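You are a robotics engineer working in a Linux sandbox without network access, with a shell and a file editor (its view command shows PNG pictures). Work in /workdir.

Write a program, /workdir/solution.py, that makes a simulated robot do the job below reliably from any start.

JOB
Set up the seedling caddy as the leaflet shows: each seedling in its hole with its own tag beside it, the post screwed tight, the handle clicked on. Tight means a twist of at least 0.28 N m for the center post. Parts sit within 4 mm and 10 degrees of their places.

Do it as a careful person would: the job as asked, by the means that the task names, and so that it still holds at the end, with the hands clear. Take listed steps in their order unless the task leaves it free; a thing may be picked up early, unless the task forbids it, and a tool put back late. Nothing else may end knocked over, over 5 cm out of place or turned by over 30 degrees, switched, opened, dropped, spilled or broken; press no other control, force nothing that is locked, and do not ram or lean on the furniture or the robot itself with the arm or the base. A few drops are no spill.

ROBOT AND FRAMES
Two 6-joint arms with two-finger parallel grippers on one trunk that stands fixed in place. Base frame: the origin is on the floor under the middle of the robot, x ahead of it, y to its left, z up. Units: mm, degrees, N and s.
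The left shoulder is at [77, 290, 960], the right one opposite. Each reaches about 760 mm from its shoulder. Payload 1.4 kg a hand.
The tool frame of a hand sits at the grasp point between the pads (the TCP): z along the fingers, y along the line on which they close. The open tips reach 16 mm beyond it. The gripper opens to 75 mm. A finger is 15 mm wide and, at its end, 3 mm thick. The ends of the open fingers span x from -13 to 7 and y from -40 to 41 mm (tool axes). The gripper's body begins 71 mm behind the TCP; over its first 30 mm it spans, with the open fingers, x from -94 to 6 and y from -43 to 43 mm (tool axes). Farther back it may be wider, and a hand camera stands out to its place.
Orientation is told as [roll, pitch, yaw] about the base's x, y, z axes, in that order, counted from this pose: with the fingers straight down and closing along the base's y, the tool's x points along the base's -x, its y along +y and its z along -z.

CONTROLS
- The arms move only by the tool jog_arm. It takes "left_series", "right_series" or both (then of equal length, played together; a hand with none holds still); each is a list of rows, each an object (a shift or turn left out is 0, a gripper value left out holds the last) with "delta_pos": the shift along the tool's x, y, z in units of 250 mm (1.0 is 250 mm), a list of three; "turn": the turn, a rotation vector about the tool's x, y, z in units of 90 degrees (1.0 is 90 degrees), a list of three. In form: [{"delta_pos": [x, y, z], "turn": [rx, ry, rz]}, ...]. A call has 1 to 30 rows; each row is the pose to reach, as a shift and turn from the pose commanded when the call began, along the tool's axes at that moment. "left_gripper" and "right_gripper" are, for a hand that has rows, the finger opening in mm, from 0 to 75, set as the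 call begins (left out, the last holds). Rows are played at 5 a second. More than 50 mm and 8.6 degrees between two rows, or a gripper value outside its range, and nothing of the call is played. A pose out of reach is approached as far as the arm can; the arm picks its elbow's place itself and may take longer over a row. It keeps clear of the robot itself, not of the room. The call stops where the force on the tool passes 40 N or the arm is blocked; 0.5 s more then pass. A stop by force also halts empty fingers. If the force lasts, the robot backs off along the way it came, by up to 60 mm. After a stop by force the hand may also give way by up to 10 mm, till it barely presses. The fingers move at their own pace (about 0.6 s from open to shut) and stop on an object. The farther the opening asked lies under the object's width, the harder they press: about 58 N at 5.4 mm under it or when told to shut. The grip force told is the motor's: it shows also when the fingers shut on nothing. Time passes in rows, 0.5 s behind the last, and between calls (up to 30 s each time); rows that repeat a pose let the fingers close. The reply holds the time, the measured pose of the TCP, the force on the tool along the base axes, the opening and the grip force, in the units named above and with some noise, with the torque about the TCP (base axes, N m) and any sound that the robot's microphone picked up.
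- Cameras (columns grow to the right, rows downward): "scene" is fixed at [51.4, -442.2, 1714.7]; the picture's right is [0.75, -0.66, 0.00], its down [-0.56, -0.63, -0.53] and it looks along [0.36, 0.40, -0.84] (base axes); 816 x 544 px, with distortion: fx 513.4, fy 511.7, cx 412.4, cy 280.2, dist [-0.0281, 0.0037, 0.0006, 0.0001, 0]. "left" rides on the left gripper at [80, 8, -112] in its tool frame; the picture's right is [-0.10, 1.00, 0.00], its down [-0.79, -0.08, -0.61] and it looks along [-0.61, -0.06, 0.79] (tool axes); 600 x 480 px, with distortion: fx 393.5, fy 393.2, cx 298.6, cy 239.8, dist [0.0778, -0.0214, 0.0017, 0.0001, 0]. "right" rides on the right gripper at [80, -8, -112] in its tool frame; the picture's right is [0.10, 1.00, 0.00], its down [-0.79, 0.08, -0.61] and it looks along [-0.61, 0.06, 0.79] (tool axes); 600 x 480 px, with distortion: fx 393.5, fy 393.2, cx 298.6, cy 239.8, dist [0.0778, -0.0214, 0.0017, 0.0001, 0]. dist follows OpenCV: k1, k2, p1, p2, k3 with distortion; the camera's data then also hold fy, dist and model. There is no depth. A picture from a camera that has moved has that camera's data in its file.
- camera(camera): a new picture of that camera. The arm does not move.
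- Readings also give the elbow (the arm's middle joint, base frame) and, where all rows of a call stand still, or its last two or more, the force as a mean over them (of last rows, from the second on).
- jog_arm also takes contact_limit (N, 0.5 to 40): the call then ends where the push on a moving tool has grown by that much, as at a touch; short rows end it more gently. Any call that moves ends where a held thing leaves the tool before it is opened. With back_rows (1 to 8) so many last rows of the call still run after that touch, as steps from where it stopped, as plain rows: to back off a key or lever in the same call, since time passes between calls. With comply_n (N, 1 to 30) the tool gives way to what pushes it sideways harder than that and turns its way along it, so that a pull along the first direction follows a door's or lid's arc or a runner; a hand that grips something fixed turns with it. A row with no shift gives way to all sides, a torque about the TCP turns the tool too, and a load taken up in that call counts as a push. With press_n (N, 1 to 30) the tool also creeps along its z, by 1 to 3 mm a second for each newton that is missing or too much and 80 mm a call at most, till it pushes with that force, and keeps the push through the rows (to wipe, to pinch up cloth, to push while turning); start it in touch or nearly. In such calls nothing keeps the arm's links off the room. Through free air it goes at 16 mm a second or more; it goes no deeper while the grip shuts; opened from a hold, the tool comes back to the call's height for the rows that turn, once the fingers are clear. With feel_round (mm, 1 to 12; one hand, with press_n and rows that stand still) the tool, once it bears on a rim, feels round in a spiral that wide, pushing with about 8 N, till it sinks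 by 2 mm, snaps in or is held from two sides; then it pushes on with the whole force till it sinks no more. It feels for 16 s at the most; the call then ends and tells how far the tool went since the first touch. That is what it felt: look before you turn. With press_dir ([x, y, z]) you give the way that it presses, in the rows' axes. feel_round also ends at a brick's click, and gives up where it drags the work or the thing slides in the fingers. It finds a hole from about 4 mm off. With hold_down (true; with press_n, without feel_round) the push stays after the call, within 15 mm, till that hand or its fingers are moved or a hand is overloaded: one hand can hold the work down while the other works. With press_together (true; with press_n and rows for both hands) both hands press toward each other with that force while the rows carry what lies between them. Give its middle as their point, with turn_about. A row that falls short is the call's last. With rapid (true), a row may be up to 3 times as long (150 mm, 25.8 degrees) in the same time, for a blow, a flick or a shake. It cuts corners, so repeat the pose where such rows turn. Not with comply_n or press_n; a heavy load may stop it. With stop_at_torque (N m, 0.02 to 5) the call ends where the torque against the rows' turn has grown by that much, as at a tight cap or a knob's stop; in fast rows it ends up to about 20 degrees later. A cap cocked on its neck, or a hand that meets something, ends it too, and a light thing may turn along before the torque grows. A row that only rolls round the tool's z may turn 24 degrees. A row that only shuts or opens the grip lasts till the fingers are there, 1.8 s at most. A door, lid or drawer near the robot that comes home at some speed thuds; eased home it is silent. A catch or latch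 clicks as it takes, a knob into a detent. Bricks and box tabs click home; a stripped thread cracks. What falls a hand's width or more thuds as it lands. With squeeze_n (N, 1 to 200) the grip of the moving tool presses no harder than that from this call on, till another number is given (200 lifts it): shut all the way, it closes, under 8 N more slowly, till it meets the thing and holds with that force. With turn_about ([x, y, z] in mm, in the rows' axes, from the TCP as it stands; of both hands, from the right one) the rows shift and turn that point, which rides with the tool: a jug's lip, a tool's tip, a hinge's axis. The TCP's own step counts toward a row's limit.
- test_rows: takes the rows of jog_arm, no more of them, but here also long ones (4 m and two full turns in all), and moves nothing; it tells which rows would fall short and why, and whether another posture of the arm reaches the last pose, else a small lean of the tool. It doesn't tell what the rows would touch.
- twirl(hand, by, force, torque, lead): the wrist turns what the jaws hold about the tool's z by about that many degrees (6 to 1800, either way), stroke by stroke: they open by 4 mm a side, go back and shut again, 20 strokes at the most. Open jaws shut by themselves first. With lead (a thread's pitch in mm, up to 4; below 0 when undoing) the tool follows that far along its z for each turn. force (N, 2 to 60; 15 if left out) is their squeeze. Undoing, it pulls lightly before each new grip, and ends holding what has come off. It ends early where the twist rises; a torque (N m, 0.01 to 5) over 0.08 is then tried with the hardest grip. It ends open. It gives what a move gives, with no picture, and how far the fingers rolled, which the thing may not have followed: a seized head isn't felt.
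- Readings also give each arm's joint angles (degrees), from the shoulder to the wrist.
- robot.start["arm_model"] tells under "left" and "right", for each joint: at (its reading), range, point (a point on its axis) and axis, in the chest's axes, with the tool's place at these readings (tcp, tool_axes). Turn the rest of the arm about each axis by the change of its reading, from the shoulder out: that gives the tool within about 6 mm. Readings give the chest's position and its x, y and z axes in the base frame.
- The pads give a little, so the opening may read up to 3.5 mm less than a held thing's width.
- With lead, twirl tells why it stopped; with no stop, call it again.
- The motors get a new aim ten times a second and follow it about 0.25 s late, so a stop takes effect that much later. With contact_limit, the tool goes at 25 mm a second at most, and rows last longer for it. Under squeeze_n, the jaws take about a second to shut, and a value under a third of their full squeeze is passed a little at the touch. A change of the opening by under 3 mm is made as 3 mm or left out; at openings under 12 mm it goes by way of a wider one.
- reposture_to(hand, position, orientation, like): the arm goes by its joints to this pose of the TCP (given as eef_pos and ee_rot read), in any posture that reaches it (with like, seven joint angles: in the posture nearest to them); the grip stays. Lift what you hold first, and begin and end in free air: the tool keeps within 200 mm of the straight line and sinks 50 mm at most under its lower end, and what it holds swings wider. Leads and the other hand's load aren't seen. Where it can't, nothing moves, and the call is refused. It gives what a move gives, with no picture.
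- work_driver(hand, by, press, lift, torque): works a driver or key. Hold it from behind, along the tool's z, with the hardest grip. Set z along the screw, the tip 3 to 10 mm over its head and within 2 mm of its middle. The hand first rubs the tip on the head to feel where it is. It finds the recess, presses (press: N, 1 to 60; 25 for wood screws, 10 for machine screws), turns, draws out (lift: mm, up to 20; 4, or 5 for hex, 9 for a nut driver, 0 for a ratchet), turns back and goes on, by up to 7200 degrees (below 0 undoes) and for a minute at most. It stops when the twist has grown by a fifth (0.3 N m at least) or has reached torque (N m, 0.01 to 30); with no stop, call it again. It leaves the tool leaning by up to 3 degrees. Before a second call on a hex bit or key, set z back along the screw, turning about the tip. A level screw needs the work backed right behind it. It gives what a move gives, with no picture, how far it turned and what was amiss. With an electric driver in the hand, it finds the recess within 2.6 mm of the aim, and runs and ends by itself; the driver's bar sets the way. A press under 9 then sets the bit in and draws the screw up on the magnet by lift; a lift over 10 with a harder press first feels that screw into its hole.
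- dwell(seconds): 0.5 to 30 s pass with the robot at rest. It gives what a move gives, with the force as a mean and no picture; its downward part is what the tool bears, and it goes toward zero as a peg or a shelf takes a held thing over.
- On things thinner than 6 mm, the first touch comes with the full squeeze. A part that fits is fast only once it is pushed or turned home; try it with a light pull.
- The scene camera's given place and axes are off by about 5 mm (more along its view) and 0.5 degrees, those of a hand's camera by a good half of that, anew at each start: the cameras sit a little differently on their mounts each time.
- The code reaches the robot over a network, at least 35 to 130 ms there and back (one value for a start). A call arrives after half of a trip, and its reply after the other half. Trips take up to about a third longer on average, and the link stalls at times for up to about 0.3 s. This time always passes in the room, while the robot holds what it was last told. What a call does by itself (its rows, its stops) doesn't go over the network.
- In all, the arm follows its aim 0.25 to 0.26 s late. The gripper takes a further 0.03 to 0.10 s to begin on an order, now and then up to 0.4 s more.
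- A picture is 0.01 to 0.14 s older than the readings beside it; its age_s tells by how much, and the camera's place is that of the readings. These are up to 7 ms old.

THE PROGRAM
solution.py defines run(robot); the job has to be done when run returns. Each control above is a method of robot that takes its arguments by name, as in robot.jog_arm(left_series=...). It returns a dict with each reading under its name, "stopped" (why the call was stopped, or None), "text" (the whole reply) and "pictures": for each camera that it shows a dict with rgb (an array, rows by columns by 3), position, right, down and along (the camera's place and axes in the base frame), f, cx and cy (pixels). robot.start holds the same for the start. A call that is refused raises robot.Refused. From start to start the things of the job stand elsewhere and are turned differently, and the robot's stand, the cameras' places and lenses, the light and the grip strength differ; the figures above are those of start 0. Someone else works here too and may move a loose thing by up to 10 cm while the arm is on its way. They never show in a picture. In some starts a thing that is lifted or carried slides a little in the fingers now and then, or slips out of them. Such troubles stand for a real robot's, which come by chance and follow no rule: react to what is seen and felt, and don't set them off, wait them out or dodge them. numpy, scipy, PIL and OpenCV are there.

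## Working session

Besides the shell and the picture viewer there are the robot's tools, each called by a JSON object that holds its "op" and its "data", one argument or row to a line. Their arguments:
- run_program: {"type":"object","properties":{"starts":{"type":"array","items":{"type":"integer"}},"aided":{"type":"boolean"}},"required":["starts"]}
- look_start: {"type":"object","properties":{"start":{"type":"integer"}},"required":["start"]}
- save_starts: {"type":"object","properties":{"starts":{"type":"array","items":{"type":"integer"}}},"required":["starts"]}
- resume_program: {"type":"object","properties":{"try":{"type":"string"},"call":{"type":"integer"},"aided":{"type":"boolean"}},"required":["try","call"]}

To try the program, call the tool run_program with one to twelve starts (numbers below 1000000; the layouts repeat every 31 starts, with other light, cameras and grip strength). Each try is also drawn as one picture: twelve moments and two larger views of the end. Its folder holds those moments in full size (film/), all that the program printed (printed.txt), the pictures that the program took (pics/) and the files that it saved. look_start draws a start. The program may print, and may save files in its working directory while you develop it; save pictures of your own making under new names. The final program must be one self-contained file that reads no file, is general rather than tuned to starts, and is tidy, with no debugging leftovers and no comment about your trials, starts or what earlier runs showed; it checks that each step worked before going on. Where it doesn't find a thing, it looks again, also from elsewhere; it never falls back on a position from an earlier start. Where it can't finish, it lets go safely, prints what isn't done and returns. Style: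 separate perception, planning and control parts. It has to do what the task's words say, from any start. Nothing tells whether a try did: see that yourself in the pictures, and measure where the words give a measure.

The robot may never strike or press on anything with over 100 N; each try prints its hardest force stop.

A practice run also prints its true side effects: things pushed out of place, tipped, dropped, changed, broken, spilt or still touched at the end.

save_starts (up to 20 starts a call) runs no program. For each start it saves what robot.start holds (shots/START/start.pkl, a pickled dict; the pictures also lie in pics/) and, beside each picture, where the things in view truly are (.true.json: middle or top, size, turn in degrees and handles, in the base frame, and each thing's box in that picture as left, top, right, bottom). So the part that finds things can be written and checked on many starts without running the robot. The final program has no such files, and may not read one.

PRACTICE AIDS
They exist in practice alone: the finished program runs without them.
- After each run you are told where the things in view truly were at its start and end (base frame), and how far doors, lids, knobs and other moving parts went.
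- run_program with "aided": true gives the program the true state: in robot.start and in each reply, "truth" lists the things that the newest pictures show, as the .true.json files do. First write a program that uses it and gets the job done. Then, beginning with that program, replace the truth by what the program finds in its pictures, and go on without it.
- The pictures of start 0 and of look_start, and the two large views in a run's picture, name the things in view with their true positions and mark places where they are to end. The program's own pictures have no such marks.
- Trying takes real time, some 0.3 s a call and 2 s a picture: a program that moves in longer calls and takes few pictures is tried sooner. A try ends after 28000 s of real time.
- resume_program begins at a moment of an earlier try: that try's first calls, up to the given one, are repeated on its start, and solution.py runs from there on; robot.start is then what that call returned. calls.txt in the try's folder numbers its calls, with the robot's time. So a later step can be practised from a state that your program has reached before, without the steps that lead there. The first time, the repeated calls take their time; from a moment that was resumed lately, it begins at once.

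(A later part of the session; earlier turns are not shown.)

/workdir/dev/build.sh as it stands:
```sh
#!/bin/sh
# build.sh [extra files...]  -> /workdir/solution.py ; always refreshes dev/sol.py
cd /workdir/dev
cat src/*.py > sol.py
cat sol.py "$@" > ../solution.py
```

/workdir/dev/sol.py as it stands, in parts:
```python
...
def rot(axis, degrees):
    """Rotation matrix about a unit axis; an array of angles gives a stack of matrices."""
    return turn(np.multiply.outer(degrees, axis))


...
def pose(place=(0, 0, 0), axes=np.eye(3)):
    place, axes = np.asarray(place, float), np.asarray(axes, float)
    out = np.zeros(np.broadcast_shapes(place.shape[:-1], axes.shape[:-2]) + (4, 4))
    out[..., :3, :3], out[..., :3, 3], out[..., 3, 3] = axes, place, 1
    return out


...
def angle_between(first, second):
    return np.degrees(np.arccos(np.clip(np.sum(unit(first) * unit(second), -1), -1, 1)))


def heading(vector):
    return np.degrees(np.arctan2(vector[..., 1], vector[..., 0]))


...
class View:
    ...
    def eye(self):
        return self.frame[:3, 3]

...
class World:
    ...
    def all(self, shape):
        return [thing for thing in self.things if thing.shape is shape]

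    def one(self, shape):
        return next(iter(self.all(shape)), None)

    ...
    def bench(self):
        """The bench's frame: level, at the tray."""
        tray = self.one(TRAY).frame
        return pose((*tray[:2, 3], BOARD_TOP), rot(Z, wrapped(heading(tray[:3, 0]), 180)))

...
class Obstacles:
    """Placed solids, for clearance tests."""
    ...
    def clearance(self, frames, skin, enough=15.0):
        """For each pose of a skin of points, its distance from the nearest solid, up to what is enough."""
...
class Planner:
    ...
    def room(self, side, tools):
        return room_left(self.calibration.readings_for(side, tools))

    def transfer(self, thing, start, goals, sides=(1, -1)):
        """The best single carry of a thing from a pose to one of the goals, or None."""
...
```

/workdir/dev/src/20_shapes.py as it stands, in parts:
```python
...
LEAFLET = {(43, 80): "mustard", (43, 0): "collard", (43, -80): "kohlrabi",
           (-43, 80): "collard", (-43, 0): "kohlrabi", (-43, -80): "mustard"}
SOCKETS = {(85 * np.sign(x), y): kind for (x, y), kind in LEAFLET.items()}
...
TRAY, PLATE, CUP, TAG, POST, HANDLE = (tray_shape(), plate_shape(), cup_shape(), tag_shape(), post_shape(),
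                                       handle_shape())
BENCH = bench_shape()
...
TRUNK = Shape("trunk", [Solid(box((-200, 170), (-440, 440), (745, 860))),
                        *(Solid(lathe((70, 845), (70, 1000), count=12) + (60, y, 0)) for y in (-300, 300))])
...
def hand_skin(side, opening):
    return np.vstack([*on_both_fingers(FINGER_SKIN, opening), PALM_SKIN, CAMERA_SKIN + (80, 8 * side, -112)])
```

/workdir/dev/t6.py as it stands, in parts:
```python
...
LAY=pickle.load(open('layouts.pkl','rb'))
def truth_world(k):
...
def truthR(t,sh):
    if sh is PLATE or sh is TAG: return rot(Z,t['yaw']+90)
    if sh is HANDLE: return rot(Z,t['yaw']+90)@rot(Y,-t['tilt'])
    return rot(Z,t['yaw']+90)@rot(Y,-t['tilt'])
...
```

```bash
cd /workdir/dev/src; cat 47_world.py 50_planning.py; cd ..; cat vis.py t2.py t6.py
```

```text
STOCK = {TRAY: 1, PLATE: 1, POST: 1, HANDLE: 1, CUP: 6, TAG: 6}


@dataclass(eq=False)
class Thing:
    shape: Shape
    frame: np.ndarray
    spread: np.ndarray
    votes: np.ndarray = field(default_factory=lambda: np.zeros(3))
    last_seen: int = 0
    sightings: int = 0
    doubted: bool = False
    done: bool = False
    in_tool: np.ndarray = None

    @property
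    def kind(self):
        return KINDS[self.votes.argmax()] if self.votes.max() > 2 * np.sort(self.votes)[1] + 0.15 else None

    @property
    def name(self):
        return f"{self.kind} {self.shape.name}" if self.kind else self.shape.name

    @property
    def middle(self):
        return carry(self.frame, self.shape.centre)

    @property
    def tilt(self):
        return angle_between(self.frame[:3, 2], Z)

    @property
    def rest(self):
        return min(self.shape.rests, key=lambda rest: abs(rest.tilt - self.tilt))

    @property
    def is_landmark(self):
        return self.shape in Calibration.LANDMARKS and self.in_tool is None


class World:
    """What the pictures have shown so far."""

    def __init__(self):
        self.calibration = Calibration()
        self.things = []
        self.pictures = 0
        self.finger_fits = {1: 0, -1: 0}
        self.landmark_fits = {1: 0, -1: 0}

    def all(self, shape):
        return [thing for thing in self.things if thing.shape is shape]

    def one(self, shape):
        return next(iter(self.all(shape)), None)

    def lacks(self, shape):
        return sum(not thing.doubted for thing in self.all(shape)) < STOCK[shape]

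    def just_saw(self, thing):
        return thing.last_seen == self.pictures

    @property
    def covered(self):
        """Whether the plate lies on the tray."""
        return any(plate.done for plate in self.all(PLATE))

    @property
    def bench(self):
        """The bench's frame: level, at the tray."""
        tray = self.one(TRAY).frame
        return pose((*tray[:2, 3], BOARD_TOP), rot(Z, wrapped(heading(tray[:3, 0]), 180)))

    def solids(self, without=()):
        placed = [(solid, thing.frame) for thing in self.things if thing not in without for solid in thing.shape.solids]
        if self.one(TRAY):
            placed += [(solid, self.bench) for solid in BENCH.solids]
        return placed + [(solid, np.eye(4)) for solid in TRUNK.solids]

    def supports(self, spacing):
        """Places all over the bench at which a thing could lie."""
        x, y = grid(np.arange(-280, 230, spacing), np.arange(-620, 560, spacing))
        heights = np.where((np.abs(x + 20) < 175) & (np.abs(y) < 430), 0, TABLE_TOP - BOARD_TOP)
        heights[(np.abs(x) < 98) & (np.abs(y) < 122)] = PLATE_SEAT if self.covered else TRAY_FLOOR
        return carry(self.bench, np.column_stack([x, y, heights]))

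    def put(self, thing, frame, spread):
        """Notes that a thing should now rest at this pose."""
        thing.frame, thing.spread, thing.in_tool, thing.doubted = frame, spread, None, False
        if thing.is_landmark:
            self.calibration.place_landmark(thing.shape, frame, spread)


class Observer:
    """Takes one picture into the world: follows what is known, doubts what has gone, searches for what is missing."""

    def __init__(self, world, view, stance):
        self.world, self.calibration, self.view, self.stance = world, world.calibration, view, stance

    def observe(self):
        world, side = self.world, self.stance.side
        world.pictures += 1
        self.calibration.arrive(self.stance)
        self.view.frame = self.calibration.camera(self.stance)
        self.carry_along()
        if world.finger_fits[side] < 3 and self.stance.opening > 70:
            self.fit_fingers()
        self.view.hide_fingers(self.calibration.tool(self.stance), self.stance.opening)
        if not world.one(TRAY):
            x, y = grid(np.arange(300, 700, 14), np.arange(-250, 400, 14))
            self.search(TRAY, np.column_stack([x, y, np.full(len(x), BOARD_TOP)]))
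        for thing in sorted(world.things, key=lambda thing: list(STOCK).index(thing.shape)):
            if not world.just_saw(thing) and not (thing.shape is TRAY and world.covered):
                self.follow(thing)
        for shape in STOCK:
            if shape is not TRAY and world.lacks(shape) and world.landmark_fits[side] >= 2:
                self.search(shape, world.supports(max(4.0, shape.radius / 14)))

    def carry_along(self):
        for thing in self.world.things:
            if thing.in_tool is not None:
                thing.frame = self.calibration.tool(self.stance) @ thing.in_tool

    def fit_fingers(self):
        landmark = functools.partial(self.calibration.tool, self.stance)
        fit = fit_edges(self.view, lambda tool: finger_edges(self.view, tool, self.stance.opening),
                        *self.calibration.expect(self.view, self.stance, landmark), widest=30)
        if fit.quality > 0.6:
            self.calibration.absorb(self.view, self.stance, landmark, fit)
            self.world.finger_fits[self.stance.side] += 1

    def matcher(self, thing=None):
        """A matcher that is blind to the leaflet and to the other things, but for the plate once it bears them."""
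        others = [other for other in self.world.things if other is not thing and not other.doubted
                  and not (other.is_landmark and self.world.covered)]
        covers = [carry(other.frame, solid.corners) for other in others for solid in other.shape.solids]
        if self.world.one(TRAY):
            covers.append(carry(self.world.bench, LEAFLET_FACE))
        return Matcher(self.view, covers)

    def expect(self, thing):
        """The pose at which a thing should show, and the part of its spread that is due to the calibration."""
        if thing.in_tool is not None:
            return thing.frame, 0 * thing.spread
        if thing.is_landmark:
            return self.calibration.expect(self.view, self.stance, functools.partial(self.calibration.landmark, thing.shape))
        on_tray = inverse(self.calibration.landmark(TRAY)) @ thing.frame
        return self.calibration.expect(self.view, self.stance, lambda states: self.calibration.landmark(TRAY, states) @ on_tray)

    def measure(self, thing, start=None):
        expected, spread = self.expect(thing)
        if thing.in_tool is not None:
            axes = np.kron(np.eye(2), self.calibration.tool(self.stance)[:3, :3])
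            spread = axes @ thing.spread @ axes.T
        elif not thing.is_landmark:
            spread = spread + thing.spread
        placed = self.world.solids(without=[thing])
        fit = fit_shape(self.view, thing.shape, placed, expected, spread, start, 50 if thing.shape is TRAY else 12)
        if fit.quality < 0.7 and fit.seen >= 20 and start is None and thing.shape is not TRAY:
            start = self.matcher(thing).climb(thing.rest.patches, expected, spread)[0]
            fit = max(fit, fit_shape(self.view, thing.shape, placed, expected, spread, start), key=lambda fit: fit.agreed)
        return fit

    def accept(self, thing, fit):
        world = self.world
        thing.last_seen, thing.sightings, thing.doubted = world.pictures, thing.sightings + 1, False
        if thing.is_landmark:
            before = self.calibration.landmark(TRAY)
            self.calibration.absorb(self.view, self.stance, functools.partial(self.calibration.landmark, thing.shape), fit)
            world.landmark_fits[self.stance.side] += fit.agreed > 80
            move = self.calibration.landmark(TRAY) @ inverse(before)
            for other in world.things:
                other.frame = self.calibration.landmark(other.shape) if other.is_landmark else move @ other.frame
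            self.carry_along()
        elif thing.in_tool is not None:
            thing.frame, thing.in_tool = fit.frame, inverse(self.calibration.tool(self.stance)) @ fit.frame
        else:
            loose = fit.spread + self.expect(thing)[1] + spread_of(1.5, 1.5)
            thing.frame, thing.spread = fit.frame, np.linalg.inv(np.linalg.inv(loose) + np.linalg.inv(thing.rest.spread))
        if thing.shape.kind_colours:
            thing.votes = thing.votes + kind_votes(self.view, thing.shape, thing.frame, world.solids(without=[thing]))

    def follow(self, thing):
        fit = self.measure(thing)
        if fit.holds:
            self.accept(thing, fit)
        elif fit.seen >= 25 and fit.quality < 0.5 and thing.shape is not TRAY:
            thing.doubted = True
        self.world.log.append((thing.shape.name, -1, 0, fit))

    def search(self, shape, places):
        world = self.world
        for rest in shape.rests:
            for frame, score in self.matcher().search(shape, rest, places, STOCK[shape] + 1):
                if score > 0.3 and world.lacks(shape) and self.matcher().score(rest.patches, frame[None])[0] > 0.3:
                    middle = carry(frame, shape.centre)
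                    support = places[length((places - middle)[:, :2]).argmin(), 2]
                    laid = shape.resting(rest.tilt, heading(-frame[:3, 2] if rest.tilt else frame[:3, 0]))
                    self.consider(Thing(shape, shifted(laid, (*middle[:2], support)), rest.spread), frame, score)

    def consider(self, thing, start, score):
        """Lets a find join the world if its edges bear it out. It takes the place of a doubted thing."""
        world, shape = self.world, thing.shape
        doubted = [other for other in world.all(shape) if other.doubted]
        world.things = [other for other in world.things if other not in doubted]
        fit = fit_shape(self.view, shape, world.solids(), thing.frame, thing.spread + self.vagueness(thing), start,
                        50 if shape is TRAY else 10)
        leafless = shape is CUP and kind_votes(self.view, shape, fit.frame, []).max() < 0.15
        world.log.append((shape.name, thing.rest.tilt, score, fit))
        if fit.quality > 0.78 and fit.agreed > max(20, shape.radius * 0.7) and not leafless:
            if len(world.all(shape)) + len(doubted) == STOCK[shape]:
                doubted.remove(min(doubted, key=lambda other: length(other.middle - thing.middle)))
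            world.things.append(thing)
            world.put(thing, thing.frame, thing.spread)
            self.accept(thing, fit)
        world.things += doubted

    def vagueness(self, thing):
        return self.calibration.expect(self.view, self.stance, lambda states: np.tile(thing.frame, (len(states), 1, 1)))[1]


# ---------------------------------------------------------------------------------------------------
# Planning: where to look from, how to grasp, and which way to go
# ---------------------------------------------------------------------------------------------------

STANDOFF = 50.0
LIFT = 70.0
NEVER = np.inf


class Obstacles:
    """Placed solids, for clearance tests."""

    def __init__(self, placed):
        self.planes, bounds = [], []
        for solid, frame in placed:
            normals, corners = solid.planes[:, :3] @ frame[:3, :3].T, carry(frame, solid.corners)
            self.planes.append((normals.T, solid.planes[:, 3] - normals @ frame[:3, 3] + 3 * solid.soft))
            bounds.append((corners.min(0), corners.max(0)))
        self.low, self.high = np.moveaxis(np.array(bounds), 1, 0)

    def clearance(self, frames, skin, enough=15.0):
        """For each pose of a skin of points, its distance from the nearest solid, up to what is enough."""
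        points = carry(frames.reshape(-1, 4, 4), skin)
        least = np.full(len(points), enough)
        near = np.all((points.min(1)[:, None] < self.high + enough) & (points.max(1)[:, None] > self.low - enough), -1)
        for index in np.flatnonzero(near.any(0)):
            chosen = np.flatnonzero(near[:, index])
            close = np.all((points[chosen] > self.low[index] - enough) & (points[chosen] < self.high[index] + enough), -1)
            rows, columns = np.nonzero(close)
            normals, offsets = self.planes[index]
            np.minimum.at(least, chosen[rows], (points[chosen[rows], columns] @ normals + offsets).max(1))
        return least.reshape(frames.shape[:-2])


def lines(frames, ways, distances):
    """Each pose shifted along its way by each of the distances."""
    return pose(np.asarray(ways)[..., None, :] * np.asarray(distances, float)[:, None]) @ frames[..., None, :, :]


def shortfall(values, least, ample):
    """A cost of 1 at the least value that will do, falling to 0 at an ample one."""
    return np.where(values < least, NEVER, (np.clip(ample - values, 0, None) / (ample - least)) ** 2)


def cheapest(bounds, extra_cost, batch=24):
    """The index and the cost of the best choice, where the extra costs are slow to get and never negative."""
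    order, best = np.argsort(bounds), (None, NEVER)
    for first in range(0, len(order), batch):
        chosen = order[first:first + batch]
        chosen = chosen[bounds[chosen] < best[1]]
        if not len(chosen):
            break
        costs = bounds[chosen] + extra_cost(chosen)
        if costs.min() < best[1]:
            best = chosen[costs.argmin()], costs.min()
    return best


def off_centre(side, tools, point):
    """How far a point lies toward the border of the picture, which is at 1."""
    seen = carry(inverse(tools @ camera_mount(side)), point)
    across, down = np.degrees(np.arctan2(seen[..., 0], seen[..., 2])), np.degrees(np.arctan2(seen[..., 1], seen[..., 2]))
    return np.maximum(np.abs(across) / 35, np.abs(down + 6) / 24)


@dataclass
class Transfer:
    """One carry: the arm, the tool in the thing's frame, the thing's pose at the end, and the ways out at each end."""
    side: int
    grasp: np.ndarray
    goal: np.ndarray
    way_in: np.ndarray
    way_out: np.ndarray
    cost: float


class Station:
    """Rates tool poses at which a thing is taken up or set down."""
    WAYS = (0.0, 0.5, 1.0)

    def __init__(self, planner, side, thing, taking):
        self.planner, self.side, self.shape, self.taking = planner, side, thing.shape, taking
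        self.obstacles = Obstacles(planner.world.solids(without=[thing]))
        self.open_hand = hand_skin(side, self.shape.width + 2 * self.shape.gap)
        self.known = {}

    def bound(self, tools):
        """The cost that follows from the arm's posture alone."""
        room = self.planner.room(self.side, lines(tools, Z, (0, LIFT))).min(-1)
        return 3 * shortfall(room, 3, 20) + (angle_between(tools[..., :3, 2], -Z) / 50) ** 2

    def rate(self, frame, grasp):
        """The cost of how tight it is there, and the best way for the open hand to come or go."""
        tool = frame @ grasp
        key = np.round(tool[:3] * (30, 30, 30, 1)).astype(int).tobytes()
            self.known[key] = self.examine(frame, tool)

    def examine(self, frame, tool):
        if self.obstacles.clearance(tool, self.open_hand, 2.0) < 1.5:
            return NEVER, Z
        ways = unit(np.outer(self.WAYS, Z) - np.outer(1 - np.array(self.WAYS), tool[:3, 2]))
        stops = lines(tool, ways, (0, 8, 18, 32, STANDOFF))
        gaps = self.obstacles.clearance(stops, self.open_hand, 12.0)
        own = Obstacles([(solid, frame) for solid in self.shape.solids]).clearance(stops, self.open_hand, 4.0)
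        costs = 4 * shortfall(gaps.min(1), 1.5, 9) + shortfall(gaps[:, -1], 4, 12) + shortfall(own.min(1), 1, 4)
        costs += shortfall(self.planner.room(self.side, stops).min(1), 2, 8)
        if self.taking:
            costs += 2 * np.clip(off_centre(self.side, stops[:, -1], carry(frame, self.shape.centre)) - 0.5, 0, 1) ** 2
        rise = self.obstacles.clearance(lines(tool, Z, (15, 35, LIFT)), hand_skin(self.side, self.shape.width), 8.0)
        return costs.min() + 2 * shortfall(rise.min(), 1.5, 8), ways[costs.argmin()]


class Planner:
    def __init__(self, world):
        self.world, self.calibration = world, world.calibration

    def room(self, side, tools):
        return room_left(self.calibration.readings_for(side, tools))

    def transfer(self, thing, start, goals, sides=(1, -1)):
        """The best single carry of a thing from a pose to one of the goals, or None."""
        plans, grasps = [], thing.shape.grasps
        for side in sides:
            pick, drop = Station(self, side, thing, True), Station(self, side, thing, False)
            first = pick.bound(start @ grasps)
            usable = grasps[np.isfinite(first)]
            if not len(usable):
                continue
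            bounds = first[np.isfinite(first)] + drop.bound(goals[:, None] @ usable)

            def tightness(index):
                goal, grasp = divmod(index, len(usable))
                cost = pick.rate(start, usable[grasp])[0]
                return cost + drop.rate(goals[goal], usable[grasp])[0] if cost < NEVER else NEVER

            index, cost = cheapest(bounds.ravel(), np.vectorize(tightness, otypes=[float]), 1)
            if index is not None:
                goal, grasp = goals[index // len(usable)], usable[index % len(usable)]
                plans.append(Transfer(side, grasp, goal, pick.rate(start, grasp)[1], drop.rate(goal, grasp)[1], cost))
        return min(plans, key=lambda plan: plan.cost, default=None)
from sol import *
import pickle,time,sys
from mont import mont
np.set_printoptions(precision=2,suppress=True,linewidth=170)
def camT(p):
    R=np.array([p['right'],p['down'],p['along']]).T;u,_,v=np.linalg.svd(R);return pose(p['position'],u@v)
def readT(r,h): return pose(r[h+'_eef_pos'],Rotation.from_euler('xyz',r[h+'_ee_rot'],degrees=True).as_matrix()@FINGERS_DOWN)
def base_img(v):
    im=np.clip(v.rgb,0,255).astype(np.uint8).copy();im[~v.free]//=2;im[~v.free,2]+=40;return im
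def draw(im,v,P,col=(255,0,0),z=1):
    for u in v.pixels(P): cv2.circle(im,tuple(np.round((u+.5)*z-.5).astype(int)),1 if z>1 else 0,col,-1)
def stance_of(e):
    h=e['cam'];s=SIDES[h]
    return Stance(s,joints_for(s,camT(e['pic'])@inverse(camera_mount(s))),joints_for(s,e['cmd'][h]),e['read'][h+'_grip_width'])
def zoomfit(v,P,N,colour,size=900,z=None,reach=4):
    u=v.pixels(P);lo=np.maximum(u.min(0)-12,0).astype(int);hi=np.minimum(u.max(0)+12,v.size).astype(int)
    z=z or min(8,size/max(hi-lo))
    im=cv2.resize(base_img(v)[lo[1]:hi[1],lo[0]:hi[0]],None,fx=z,fy=z,interpolation=cv2.INTER_CUBIC)
    o,f=nearest_edges(v,u,N,np.full(len(u),float(reach)),colour)
    for a,n,oo,ff in zip(u,N,o,f):
        c=tuple(np.round((a-lo+.5)*z-.5).astype(int))
        cv2.circle(im,c,2,(0,255,255) if ff and abs(oo)<1.2 else (255,0,255) if ff else (255,0,0),-1)
        if ff: cv2.line(im,c,tuple(np.round((a+n*oo-lo+.5)*z-.5).astype(int)),(255,255,255),1)
    return im
from vis import *
def truth_of(e): return {(t['name'],i):t for i,t in enumerate(e['truth'])}
def overlay(w,v):
    im=base_img(v)
    for t in w.things:
        P=edges_of(v,t.shape,t.frame,w.solids([t]))[0];draw(im,v,P,(0,255,255) if t.last_seen==w.pictures else (255,0,0))
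    return im
LAY=pickle.load(open('layouts.pkl','rb'))
def err(t,e):
    c=[x for x in e['truth'] if t.shape.name in x['name'] or (t.shape is TRAY and 'board' in x['name'])]
    if not c: return None,None
    m=t.middle.copy()
    if t.shape is CUP: m=carry(t.frame,44*Z)
    if t.shape is TRAY: m=t.frame[:3,3]+(-20,0,4)
    m=carry(G,m)
    if t.shape is PLATE: m[2]-=3.5
    b=min(c,key=lambda x:length(m-x['centre']));return b,m-b['centre']
if __name__=='__main__':
  for st in sys.argv[1:]:
    L=pickle.load(open('../runs/%s/log.pkl'%st,'rb'));w=World();print(st);ims=[]
    for i,e in enumerate(L):
        t0=time.time();S=stance_of(e);v=View(e['pic']);w.log=[];Observer(w,v,S).observe()
        print(i,e['name'],'%.1fs'%(time.time()-t0),''.join(t.shape.name[0] for t in w.things if t.last_seen==w.pictures),'|',' '.join(('%s%d:%.2f,%d/%d'%(n[:4],tl,sc,f.agreed,f.seen) if tl>=0 else '%s:%d/%d'%(n[:2],f.agreed,f.seen)) for n,tl,sc,f in w.log if f.seen>12 and (tl>=0 or f.quality<.7)))
        ims.append(overlay(w,v)[:372])
    G=pose((*LAY[int(st.split('start')[1])]['tray'],750))@inverse(w.bench)
    for t in w.things[1:]:
        b,d=err(t,e);print('  ',t.name,t.sightings,'DOUBT'*t.doubted,'' if b and t.name in b['name'] else 'WRONG',d,'tilt %.1f'%angle_between(t.frame[:3,2],Z),b and b['tilt'])
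    mont([ims[i] for i in (1,5,6,8,10,11,14,15,16,17,18,19) if i<len(ims)],3)
from vis import *
LAY=pickle.load(open('layouts.pkl','rb'))
def truth_world(k):
    w=World();T=pose((*LAY[k]['tray'],750));w.things.append(Thing(TRAY,T,np.eye(6)));w.calibration.place_landmark(TRAY,T,np.eye(6))
    for t in LAY[k]['things']:
        sh={'plate':PLATE,'seedling':CUP,'tag':TAG,'post':POST,'handle':HANDLE}.get(t['name'].split()[-1])
        if not sh: continue
        R=truthR(t,sh);c={PLATE:3.5,CUP:44,TAG:28,POST:53,HANDLE:18.5}[sh]
        th=Thing(sh,pose(np.array(t['centre'])-c*R[:,2],R),np.eye(6))
        if t['tilt']==0: th.frame[2,3]=761 if sh is PLATE else 750
        if sh.kind_colours: th.votes[KINDS.index(t['name'].split()[0])]=5
        w.things.append(th)
    return w
def truthR(t,sh):
    if sh is PLATE or sh is TAG: return rot(Z,t['yaw']+90)
    if sh is HANDLE: return rot(Z,t['yaw']+90)@rot(Y,-t['tilt'])
    return rot(Z,t['yaw']+90)@rot(Y,-t['tilt'])
if __name__=='__main__':
    cams=pickle.load(open('cams.pkl','rb'))
    for st in (2,21,14,30,24):
        L=pickle.load(open('../runs/009_start%d/log.pkl'%st,'rb'));w=World()
        for e in L: w.log=[];Observer(w,View(e['pic']),stance_of(e)).observe()
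        print(st,len(w.things),[(t.name,round(heading(t.frame[:3,2])),round(t.tilt)) for t in w.things if t.tilt>30],[(t['name'],t['yaw'],t['tilt']) for t in LAY[st]['things'] if t['tilt']>30])
```

View /workdir/start0/pics/000_scene.png

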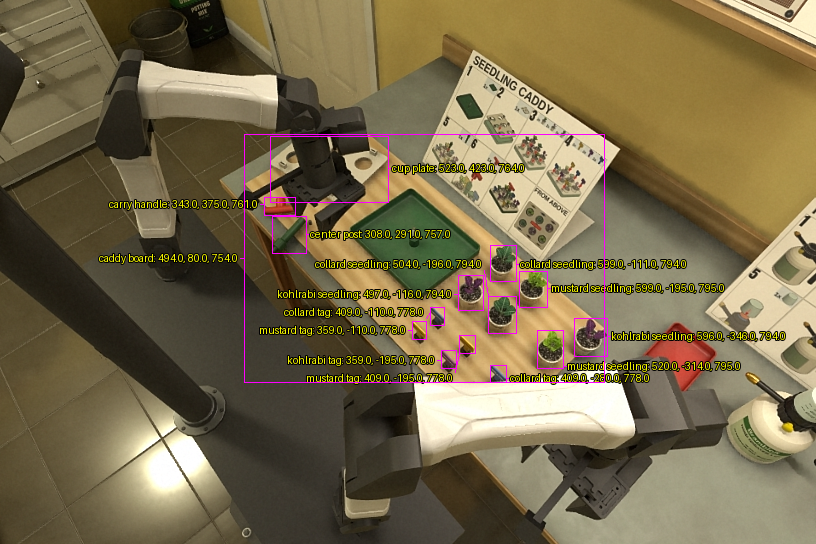

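```bash
cd /workdir; ls v runs; cat dev/base.py; cat dev/mont.py; cat dev/ex6.py | head -80
```

```text
runs:
002_start1
004_start0
005_start4
006_start4
007_start4
008_start1
009_start10
009_start14
009_start2
009_start21
009_start24
009_start30
010_start2

v:
a.png
b.png
c.png
d.png
l.png
m.png
m2.png
import numpy as np, pickle, json, cv2, os, time
from scipy.spatial.transform import Rotation as Ro
np.set_printoptions(precision=2,suppress=True,linewidth=170)
R0=np.diag([-1.,1,-1])
def Rx(a): a=np.radians(a);c,s=np.cos(a),np.sin(a);return np.array([[1,0,0],[0,c,-s],[0,s,c]])
def Ry(a): a=np.radians(a);c,s=np.cos(a),np.sin(a);return np.array([[c,0,s],[0,1,0],[-s,0,c]])
def Rz(a): a=np.radians(a);c,s=np.cos(a),np.sin(a);return np.array([[c,-s,0],[s,c,0],[0,0,1]])
def pose(R=None,p=(0,0,0)):
    T=np.eye(4)
    if R is not None: T[:3,:3]=R
    T[:3,3]=p;return T
def inv(T):
    R=T[:3,:3].T;return pose(R,-R@T[:3,3])
def ap(T,X): return np.asarray(X)@T[:3,:3].T+T[:3,3]
def rv(R): return np.degrees(Ro.from_matrix(R).as_rotvec())
def Rv(v): return Ro.from_rotvec(np.radians(v)).as_matrix()
def read_pose(r,h): return pose(Ro.from_euler('xyz',r[h+'_ee_rot'],degrees=True).as_matrix()@R0,r[h+'_eef_pos'])
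def read_q(r,h): return np.array(r[h+'_joint angles'])[[0,1,3,4,5,6]]
def tool(p,az=0,tilt=0,side=0): return pose(Rz(az)@Ry(-tilt)@Rx(side)@R0,p)
SG={'left':1,'right':-1}
LO=np.array([-148,-88,2,-88,2,-118.]);HI=np.array([173,118,175,88,178,118.])
L2=np.hypot(245,60);A2=np.degrees(np.arctan2(60,245))
def fk(h,q,frames=False):
    s=SG[h]
    T1=pose(Rz(-s*q[0]),(60,300*s,960))
    T2=T1@pose(Ry(q[1]),(20,0,0))
    T3=T2@pose(Ry(q[2]-90),(0,0,264))
    T4=T3@pose(Ry(q[3]-90),(245,0,60))
    T5=T4@pose(Rx(s*(q[4]-90)),(0,0,-74))
    T6=T5@pose(Rz(s*q[5]))
    T=T6@pose(R0,(-44,0,-166.3))
    return (T1,T2,T3,T4,T5,T6,T) if frames else T
def ik(h,T):
    s=SG[h];R=T[:3,:3]
    C=T[:3,3]-166.3*R[:,2]-44*R[:,0]-np.array([60,300*s,960])
    a=np.degrees(np.arctan2(C[1],C[0]))
    M=Rz(-a)@R@R0
    b=np.degrees(np.arcsin(np.clip(-M[1,2],-1,1)))
    p=np.degrees(np.arctan2(M[0,2],M[2,2]))
    c=np.degrees(np.arctan2(M[1,0],M[1,1]))
    r=np.hypot(C[0],C[1])-20+74*np.sin(np.radians(p));z=C[2]+74*np.cos(np.radians(p))
    d=np.hypot(r,z)
    if d>264+L2-.01 or d<60: return None
    e=np.degrees(np.arccos((d*d-264**2-L2**2)/(2*264*L2)))
    q2=np.degrees(np.arctan2(r,z))-np.degrees(np.arccos((d*d+264**2-L2**2)/(2*264*d)))
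    q3=e+A2
    return np.array([-s*a,q2,q3,p+180-q2-q3,90+s*b,s*c])
def margin(q): return -99 if q is None else float(min((q-LO).min(),(HI-q).min(),q[2]-A2-10))
def camT(p):
    R=np.array([p['right'],p['down'],p['along']]).T;u,_,v=np.linalg.svd(R)
    return pose(u@v,p['position'])
def projc(p,Y):
    x=Y[...,0]/Y[...,2];y=Y[...,1]/Y[...,2];k1,k2,p1,p2,k3=p['dist'];r=x*x+y*y
    g=1+k1*r+k2*r*r
    return np.stack([(x*g+2*p1*x*y+p2*(r+2*x*x))*p['f']+p['cx'],(y*g+p1*(r+2*y*y)+2*p2*x*y)*p['fy']+p['cy']],-1)
def proj(p,X,T=None): return projc(p,ap(inv(camT(p) if T is None else T),X))
def rays(p,uv):
    K=np.array([[p['f'],0,p['cx']],[0,p['fy'],p['cy']],[0,0,1]])
    n=cv2.undistortPoints(np.asarray(uv,float).reshape(-1,1,2),K,np.array(p['dist'],float))[:,0]
    return np.c_[n,np.ones(len(n))]
class Bot:
    def __init__(s,robot):
        s.r=robot;s.last=robot.start;s.cmd={h:read_pose(s.last,h) for h in SG};s.log=[]
    def go(s,h,T,**k):
        q0=ik(h,s.cmd[h]);q1=ik(h,T)
        if margin(q1)<0: print('unreachable',h,T[:3,3],q1);return False
        n=1
        while True:
            P=[fk(h,q0+(q1-q0)*i/n) for i in range(n+1)]
            if all(np.linalg.norm(a[:3,3]-b[:3,3])<45 and np.linalg.norm(rv(a[:3,:3].T@b[:3,:3]))<8 for a,b in zip(P,P[1:])):break
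            n+=1
        s.rows(h,P[1:]+[P[-1]],**k);return True
    def rows(s,h,P,grip=None,**k):
        for i in range(0,len(P),30):
            rows=[]
            for T in P[i:i+30]:
                D=inv(s.cmd[h])@T;rows.append({'delta_pos':(D[:3,3]/250).tolist(),'turn':(rv(D[:3,:3])/90).tolist()})
            a={h+'_series':rows}
            if grip is not None:a[h+'_gripper']=grip
            s.last=s.r.jog_arm(**a,**k);s.cmd[h]=T
            if s.last['stopped']:
                print('STOP',s.last['stopped']);s.cmd[h]=read_pose(s.last,h);break
        return s.last
    def shot(s,c,name=''):
        r=s.r.camera(camera=c)
        e=dict(name=name,cam=c,pic=r['pictures'][c],truth=r.get('truth'),read={k:v for k,v in s.last.items() if k not in('pictures','truth','text')},cmd=dict(s.cmd))
        s.log.append(e);return e
    def save(s): pickle.dump(s.log,open('log.pkl','wb'))
import sys,pickle,numpy as np,cv2
from PIL import Image
def mont(ims,cols,out='/workdir/v/m.png',labels=None):
    H=max(i.shape[0] for i in ims);W=max(i.shape[1] for i in ims)
    rows=(len(ims)+cols-1)//cols
    M=np.zeros((rows*H,cols*W,3),np.uint8)
    for k,i in enumerate(ims):
        i=np.ascontiguousarray(i).copy()
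        if labels: cv2.putText(i,str(labels[k]),(3,14),0,.5,(0,255,255),1)
        M[k//cols*H:k//cols*H+i.shape[0],k%cols*W:k%cols*W+i.shape[1]]=i
    Image.fromarray(M).save(out)
if __name__=='__main__':
    L=pickle.load(open(sys.argv[1]+'/log.pkl','rb'));I=list(map(int,sys.argv[3:]))
    mont([L[i]['pic']['rgb'] for i in I],3 if len(I)>4 else 2,'/workdir/v/'+sys.argv[2]+'.png',['%d %s'%(i,L[i]['name']) for i in I])
def run(robot):
    b=Bot(robot);rng=np.random.default_rng(0);D=[];t0=time.time()
    for h,w in(('left',75),('left',20),('right',75)):
        s=SG[h]
        b.go(h,tool((380,300*s,930),0,0));b.rows(h,[b.cmd[h]]*3,grip=w)
        for i in range(500):
            while True:
                T=tool((rng.uniform(120,340),s*rng.uniform(-50,620),rng.choice([765,rng.uniform(750,1050)])),rng.uniform(-130,130),rng.uniform(-40,65),rng.uniform(-20,20))
                if margin(ik(h,T))>2:break
            Dl=inv(b.cmd[h])@T
            r=robot.test_rows(**{h+'_series':[{'delta_pos':(Dl[:3,3]/250).tolist(),'turn':(rv(Dl[:3,:3])/90).tolist()}]})
            D.append((h,w,T,str(r.get(h+' hand would fall short'))))
        b.go(h,tool((258,473*s,1000),40*s,10))
    pickle.dump(D,open('D.pkl','wb'))
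    print(robot.start['arm_model'].keys(),[k for k in robot.start])
```

View /workdir/v/l.png

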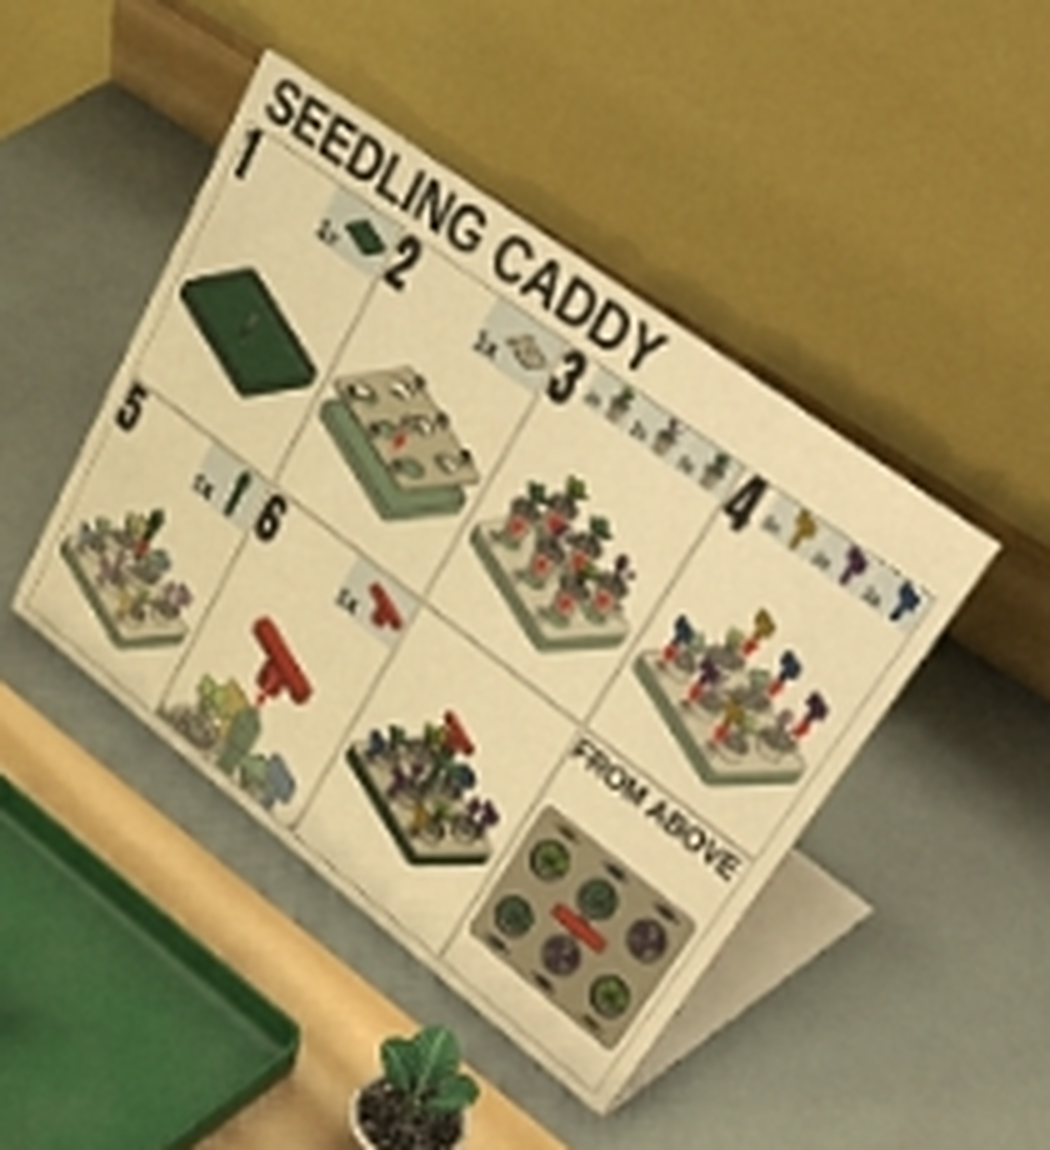

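```bash
cd /workdir/dev; ./build.sh; cp sol.py /tmp/x.py; python3 t2.py 009_start2 009_start14 2>&1 | tail -90
```

```text
009_start2
0 start 0.1s t | tray0:0.65,111/137
1 start 0.1s  | tr:7/23
2 tray 1.2s tss | plat0:0.31,45/187 post87:0.53,25/56 post87:0.38,39/60 seed0:0.61,65/72 seed0:0.56,24/75 seed0:0.57,23/75 seed0:0.35,49/54 seed80:0.51,13/89 seed80:0.37,12/33 seed80:0.40,9/48 seed80:0.33,9/31 seed80:0.40,16/115 seed80:0.41,10/29 seed80:0.33,19/70 tag0:0.82,13/26 tag0:0.72,15/15 tag0:0.75,14/19 tag0:0.51,14/19 tag0:0.70,14/20 tag0:0.71,14/26 tag90:0.30,6/34
3 tray 0.5s tss | plat0:0.31,80/180 seed0:0.52,22/75 seed0:0.36,25/46 seed0:0.42,20/56 seed80:0.38,19/78 seed80:0.36,11/48 seed80:0.39,14/45
4 tray 0.8s tss | seed0:0.36,51/56 seed80:0.35,7/45 seed80:0.36,5/38 seed80:0.32,4/13 tag0:0.77,10/15 tag0:0.72,14/18 tag0:0.69,18/23 tag0:0.73,17/24 tag0:0.75,11/15 tag0:0.64,12/19 tag0:0.47,10/32
5 survey 0.6s tpp | plat0:0.80,403/419 post87:0.82,62/64 hand104:0.31,7/40 hand104:0.33,18/39 hand0:0.33,16/29
6 plate 0.1s tp | 
7 plate 0.1s p | 
8 post 0.1s tpp | 
9 post 0.3s tpp | hand104:0.49,9/76 hand0:0.57,26/49 hand0:0.42,11/55
10 handle 0.2s ph | hand104:0.80,73/92
11 handle 0.2s pph | po:42/63
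12 tray 0.2s tsspp | po:31/45
13 tray 0.2s tssp | 
14 survey 0.9s tsspssttt | seed0:0.54,60/60 seed0:0.37,72/72 seed0:0.33,7/73 seed0:0.35,7/73 seed80:0.49,21/79 seed80:0.45,21/83 seed80:0.41,22/105 seed80:0.47,10/52 seed80:0.39,5/50 seed80:0.44,6/54 seed80:0.33,5/29 tag0:0.75,20/24 tag0:0.65,27/27 tag0:0.63,14/22 tag0:0.71,27/28 tag0:0.69,25/26 tag90:0.35,7/34 tag90:0.50,11/34 tag90:0.41,6/22 tag90:0.35,10/40 tag90:0.40,7/36
15 survey 0.5s tssssss | seed0:0.60,60/62 seed0:0.50,49/50 tag0:0.32,16/30 tag0:0.33,6/15 tag90:0.34,4/16
16 survey 0.2s ssssss | 
17 cup 0.2s tssps | 
18 cup 0.2s tsssss | 
19 tag 0.6s tssstttstt | tag0:0.84,36/41 tag0:0.53,8/50 tag0:0.38,9/30 tag0:0.57,27/40 tag0:0.35,31/39 tag90:0.44,14/42 tag90:0.39,8/54 tag90:0.43,15/41 tag90:0.31,10/66
   collard seedling 11   [-0.88  0.93  1.67] tilt 0.3 0
   kohlrabi seedling 10   [-0.77 -1.03  2.01] tilt 0.3 0
   plate 11   [ 0.08 -0.15  0.54] tilt 0.1 0
   post 5   [ 0.46  1.28 -0.77] tilt 87.2 87
   handle 2   [ 0.58  0.24 -0.64] tilt 102.7 104
   collard seedling 4   [-1.55  0.2   2.06] tilt 0.6 0
   mustard seedling 6   [0.45 0.31 0.19] tilt 0.3 0
   collard tag 2   [ 2.27 -1.   -0.98] tilt 2.4 0
   kohlrabi tag 2   [ 1.15 -0.39 -0.67] tilt 0.6 0
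   kohlrabi tag 2   [ 1.04  0.4  -0.54] tilt 1.0 0
   mustard seedling 3   [0.28 0.94 0.23] tilt 0.5 0
   kohlrabi seedling 4   [-0.08  0.48  1.74] tilt 0.4 0
   mustard tag 1   [ 1.43  0.53 -0.56] tilt 1.3 0
   collard tag 1   [ 2.18  0.65 -0.66] tilt 3.2 0
009_start14
0 start 0.1s t | tray0:0.84,161/172
1 start 0.0s  | 
2 tray 1.1s tssss | plat0:0.31,54/280 post87:0.46,5/13 post0:0.36,6/37 seed0:0.72,70/75 seed0:0.51,53/55 seed0:0.61,64/64 seed0:0.38,37/39 seed80:0.45,15/83 seed80:0.38,11/47 seed80:0.34,28/83 seed80:0.32,14/43 tag0:0.87,21/22 tag0:0.83,16/18 tag0:0.89,16/19 tag0:0.86,20/22 tag0:0.82,18/23 tag0:0.69,15/17 tag0:0.78,16/17 tag90:0.34,5/23
3 tray 0.3s tssp | plat0:0.34,142/145
4 tray 0.6s tsspt | seed80:0.38,9/30 seed80:0.32,11/63 seed80:0.39,10/36 tag0:0.81,19/22 tag0:0.72,21/25 tag0:0.62,14/15 tag0:0.64,14/19 tag0:0.56,16/17 tag0:0.78,24/28
5 survey 0.4s tp | post0:0.31,8/19 hand104:0.38,19/54 hand104:0.38,12/31 hand0:0.56,10/47 hand0:0.58,26/34 seed80:0.37,13/96
6 plate 0.1s tp | 
7 plate 0.1s p | 
8 post 0.3s tpp | post87:0.89,111/111 hand104:0.36,9/78 hand104:0.44,24/69 hand0:0.47,27/46 hand0:0.45,25/51
9 post 0.3s tpp | hand104:0.31,17/35 hand0:0.43,18/21 hand0:0.39,2/19
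10 handle 0.2s pph | hand104:0.76,84/96
11 handle 0.1s ph | 
12 tray 0.2s tspph | 
13 tray 0.2s tssp | 
14 survey 0.9s tsssspssttt | ta:1/32 seed0:0.59,65/65 seed0:0.42,45/46 tag0:0.86,19/20 tag0:0.75,16/23 tag0:0.73,25/28 tag0:0.77,23/23 tag0:0.64,27/28 tag0:0.69,22/22 tag0:0.79,18/20 tag90:0.51,5/28 tag90:0.34,5/34 tag90:0.43,8/33 tag90:0.41,8/34 tag90:0.40,9/31 tag90:0.35,2/31
15 survey 0.5s tsssspss | tag0:0.85,22/22 tag0:0.55,17/18 tag0:0.62,16/17 tag0:0.84,22/22 tag90:0.30,8/41
16 survey 0.4s tssssst | tag0:0.89,21/22 tag0:0.69,21/21 tag90:0.31,11/22 tag90:0.39,6/39 tag90:0.30,10/22
17 cup 0.2s tssspsst | tag0:0.94,31/31
18 cup 0.2s tsssss | 
19 tag 0.4s tsssssttttt | ta:0/51 tag0:0.81,39/39 tag0:0.77,33/36
   collard seedling 11   [-2.08  0.    1.95] tilt 0.6 0
   mustard seedling 5   [-0.66  0.08  0.39] tilt 0.6 0
   kohlrabi seedling 8   [-0.6  -0.98  1.62] tilt 0.6 0
   mustard seedling 8   [-1.66 -0.26  0.7 ] tilt 0.5 0
   plate 13   [ 0.15 -0.15  0.1 ] tilt 0.1 0
   post 5   [-0.24  1.87  0.61] tilt 99.0 99
   handle 3   [-0.68  2.49 -0.91] tilt 84.4 79
   collard seedling 6   [-1.87  0.66  2.65] tilt 0.3 0
   kohlrabi seedling 5  WRONG [ 23.35 -74.45   0.53] tilt 0.5 0
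   collard tag 3   [ 1.33 -0.18 -0.97] tilt 1.0 0
   kohlrabi tag 2   [ 0.75  0.21 -0.69] tilt 0.4 0
   kohlrabi tag 1   [-0.49  0.59 -0.22] tilt 1.8 0
   collard tag 2   [ 0.97  0.63 -0.45] tilt 1.1 0
   mustard tag 1   [ 1.3   1.1  -0.77] tilt 2.6 0
   mustard tag 1   [ 0.53 -0.07 -0.33] tilt 1.1 0
```

```bash
cd /workdir/dev; python3 - <<'E'
import re
s=open('t6.py').read()
a=s.index('def truthR'); b=s.index("if __name__")
s=s[:a]+'''def truthR(t,sh,flip=0):
    if sh is PLATE or sh is TAG: return rot(Z,t['yaw']+90)
    if sh is HANDLE: return rot(Z,t['yaw']+90)@rot(Y,-t['tilt'])
    if sh is CUP: return rot(Z,90)@rot(Y,-t['tilt'])
    return rot(Z,t['yaw']+180*flip)@rot(Y,-t['tilt'])
'''
s=s.replace('def truth_world(k):','def truth_world(k,flip=0):').replace('R=truthR(t,sh)','R=truthR(t,sh,flip)')
open('t6.py','w').write(s)
E
cat > t7.py <<'E'
from t6 import *
def G(w,p,yaws): return w.bench@pose(p,rot(Z,np.array(yaws,float)))
def show(p,start):
    if p is None: return 'NONE'
    a=angle_between((start@p.grasp)[:3,2],-Z);b=angle_between((p.goal@p.grasp)[:3,2],-Z)
    return '%s%.1f(%d,%d)'%('LR'[p.side<0],p.cost,a,b)
for k in map(int,sys.argv[1:]) if sys.argv[1:] else range(31):
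    t0=time.time();w=truth_world(k);P=Planner(w);out=[]
    def do(t,goals):
        p=P.transfer(t,t.frame,goals);out.append(show(p,t.frame));t.frame=p.goal if p else goals[0];t.done=True;return p
    if w.one(PLATE): do(w.one(PLATE),G(w,(0,0,29),[0,180]))
    out.append('|')
    for shape,spots,z,yaws in((CUP,LEAFLET,4,np.arange(0,360,15)),(TAG,SOCKETS,29,[0,180])):
        for at,kind in spots.items():
            c=[t for t in w.all(shape) if t.kind==kind and not t.done]
            if not c: out.append('?');continue
            t=max(c,key=lambda t:t.frame[1,3]) if at[1]>0 or len(c)==1 or (at[1]==0 and kind=='kohlrabi') else min(c,key=lambda t:t.frame[1,3])
            do(t,G(w,(*at,z),yaws))
        out.append('|')
    if w.one(POST): do(w.one(POST),G(w,(0,0,55),np.arange(0,360,15)))
    if w.one(HANDLE): do(w.one(HANDLE),G(w,(0,0,47+94),[0,180]))
    print(k,LAY[k]['tray'],' '.join(out),'%.0fs'%(time.time()-t0),flush=True)
E
timeout 550 python3 t7.py 0 2 4 6 7 1
```

```text
0 (514, 80) L0.2(14,14) | R3.0(50,50) R1.4(39,39) R0.8(29,29) R1.4(39,39) R0.6(24,24) R0.2(14,14) | L0.7(29,29) NONE NONE L0.5(24,24) R0.5(24,24) R0.2(14,14) | NONE L8.4(24,90) 1s
2 (564, 80) L0.6(24,24) | NONE R2.4(50,50) R1.4(39,39) R1.7(45,45) R1.1(34,34) R0.6(24,24) | L1.8(39,39) NONE NONE L1.0(34,34) R1.0(34,34) R0.3(19,19) | L2.8(16,70) NONE 1s
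4 (414, 80) L0.1(0,0) | R1.3(34,34) R0.6(24,24) R0.2(14,14) R0.6(24,24) R0.1(9,9) R0.0(0,0) | L0.1(9,9) NONE NONE L0.1(9,9) R0.2(14,14) R0.0(4,4) | L2.8(16,70) NONE 2s
6 (414, 180) L0.1(0,0) | L0.8(29,29) L0.3(19,19) R0.7(24,24) L0.3(19,19) L0.0(0,0) R0.2(14,14) | L0.1(9,9) NONE NONE L0.0(0,0) L0.0(4,4) L0.1(9,9) | L2.8(16,70) NONE 2s
7 (564, -20) L1.0(34,34) | R2.0(45,45) R1.4(39,39) NONE R1.1(34,34) R0.4(19,19) R0.6(24,24) | NONE NONE R2.7(39,39) R0.7(29,29) R0.3(19,19) R0.1(9,9) | NONE L8.4(8,95) 1s
1 (514, 80) L0.5(19,19) | R4.8(50,50) R1.4(39,39) R4.1(20,65) R1.4(39,39) R0.6(24,24) R0.2(14,14) | L0.7(29,29) NONE NONE L0.5(24,24) R0.5(24,24) R0.2(14,14) | NONE NONE 1s
```

```bash
cd /workdir/dev; cat > t8.py <<'E'
from t6 import *
def G(w,p,yaws): return w.bench@pose(p,rot(Z,np.array(yaws,float)))
def nearest(w,t,tool,skin):
    r=[]
    for th in w.things:
        if th is t: continue
        r.append((float(Obstacles([(s,th.frame) for s in th.shape.solids]).clearance(tool,skin,30.)),th.name))
    for i,s in enumerate(BENCH.solids): r.append((float(Obstacles([(s,w.bench)]).clearance(tool,skin,30.)),'bench%d'%i))
    r.append((float(Obstacles([(s,np.eye(4)) for s in TRUNK.solids]).clearance(tool,skin,30.)),'trunk'))
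    return '%.1f %s'%min(r)
def built(k,upto,flip=0):
    w=truth_world(k,flip);w.one(PLATE).frame=G(w,(0,0,29),0)
    for shape,spots,z in((CUP,LEAFLET,4),(TAG,SOCKETS,29))[:upto]:
        for at,kind in spots.items():
            c=[t for t in w.all(shape) if t.kind==kind and not t.done]
            if c: c[0].frame=G(w,(*at,z),0);c[0].done=True
    return w
if __name__=='__main__':
    w=built(4,1);P=Planner(w)
    for t in w.all(TAG): print(t.name,t.frame[:3,3],heading(t.frame[:3,0]))
    t=min([t for t in w.all(TAG) if t.kind=='collard'],key=lambda t:t.frame[1,3])
    for g in TAG.grasps[:32:2]:
        a=t.frame@g;b=G(w,(85,0,29),0)@g;sk=hand_skin(-1,50)
        print(a[:3,2],'%.0f %.0f'%(P.room(-1,a),P.room(-1,b)),nearest(w,t,a,sk),nearest(w,t,b,sk))
E
python3 t8.py
```

```text
collard tag [ 309. -280.  750.] 0.0
kohlrabi tag [ 259. -280.  750.] 0.0
mustard tag [ 259. -110.  750.] 0.0
mustard tag [ 309. -195.  750.] 0.0
collard tag [ 309. -110.  750.] 0.0
kohlrabi tag [ 259. -195.  750.] 0.0
[-0.5   0.   -0.87] 19 -19 17.7 bench8 5.2 bench9
[-0.34  0.   -0.94] 30 -13 18.1 bench8 17.2 collard seedling
[-0.17  0.   -0.98] 41 -8 18.9 bench8 17.2 collard seedling
[ 0.  0. -1.] 49 -8 20.0 bench8 16.0 collard seedling
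[ 0.17  0.   -0.98] 39 -8 19.0 bench8 17.1 collard seedling
[ 0.34  0.   -0.94] 28 -8 12.4 trunk 18.7 collard seedling
[ 0.5   0.   -0.87] 18 11 -6.4 trunk 17.9 collard seedling
[ 0.64  0.   -0.77] 8 36 -18.3 trunk 6.4 kohlrabi seedling
[ 0.77  0.   -0.64] -2 52 -22.4 trunk -12.1 kohlrabi seedling
[ 0.87  0.   -0.5 ] -10 46 -23.7 trunk -8.5 kohlrabi seedling
[ 0.94  0.   -0.34] -77 40 -19.0 trunk -15.2 kohlrabi seedling
[ 0.98  0.   -0.17] -161 35 -26.9 trunk -16.5 kohlrabi seedling
[ 1.  0. -0.] -155 18 -57.4 trunk -13.7 bench1
[0.98 0.   0.17] -153 -4 -61.7 bench1 -32.7 bench1
[0.94 0.   0.34] -151 -20 -77.8 bench1 -48.8 bench1
[0.87 0.   0.5 ] -150 -30 -91.3 bench1 -62.3 bench1
```

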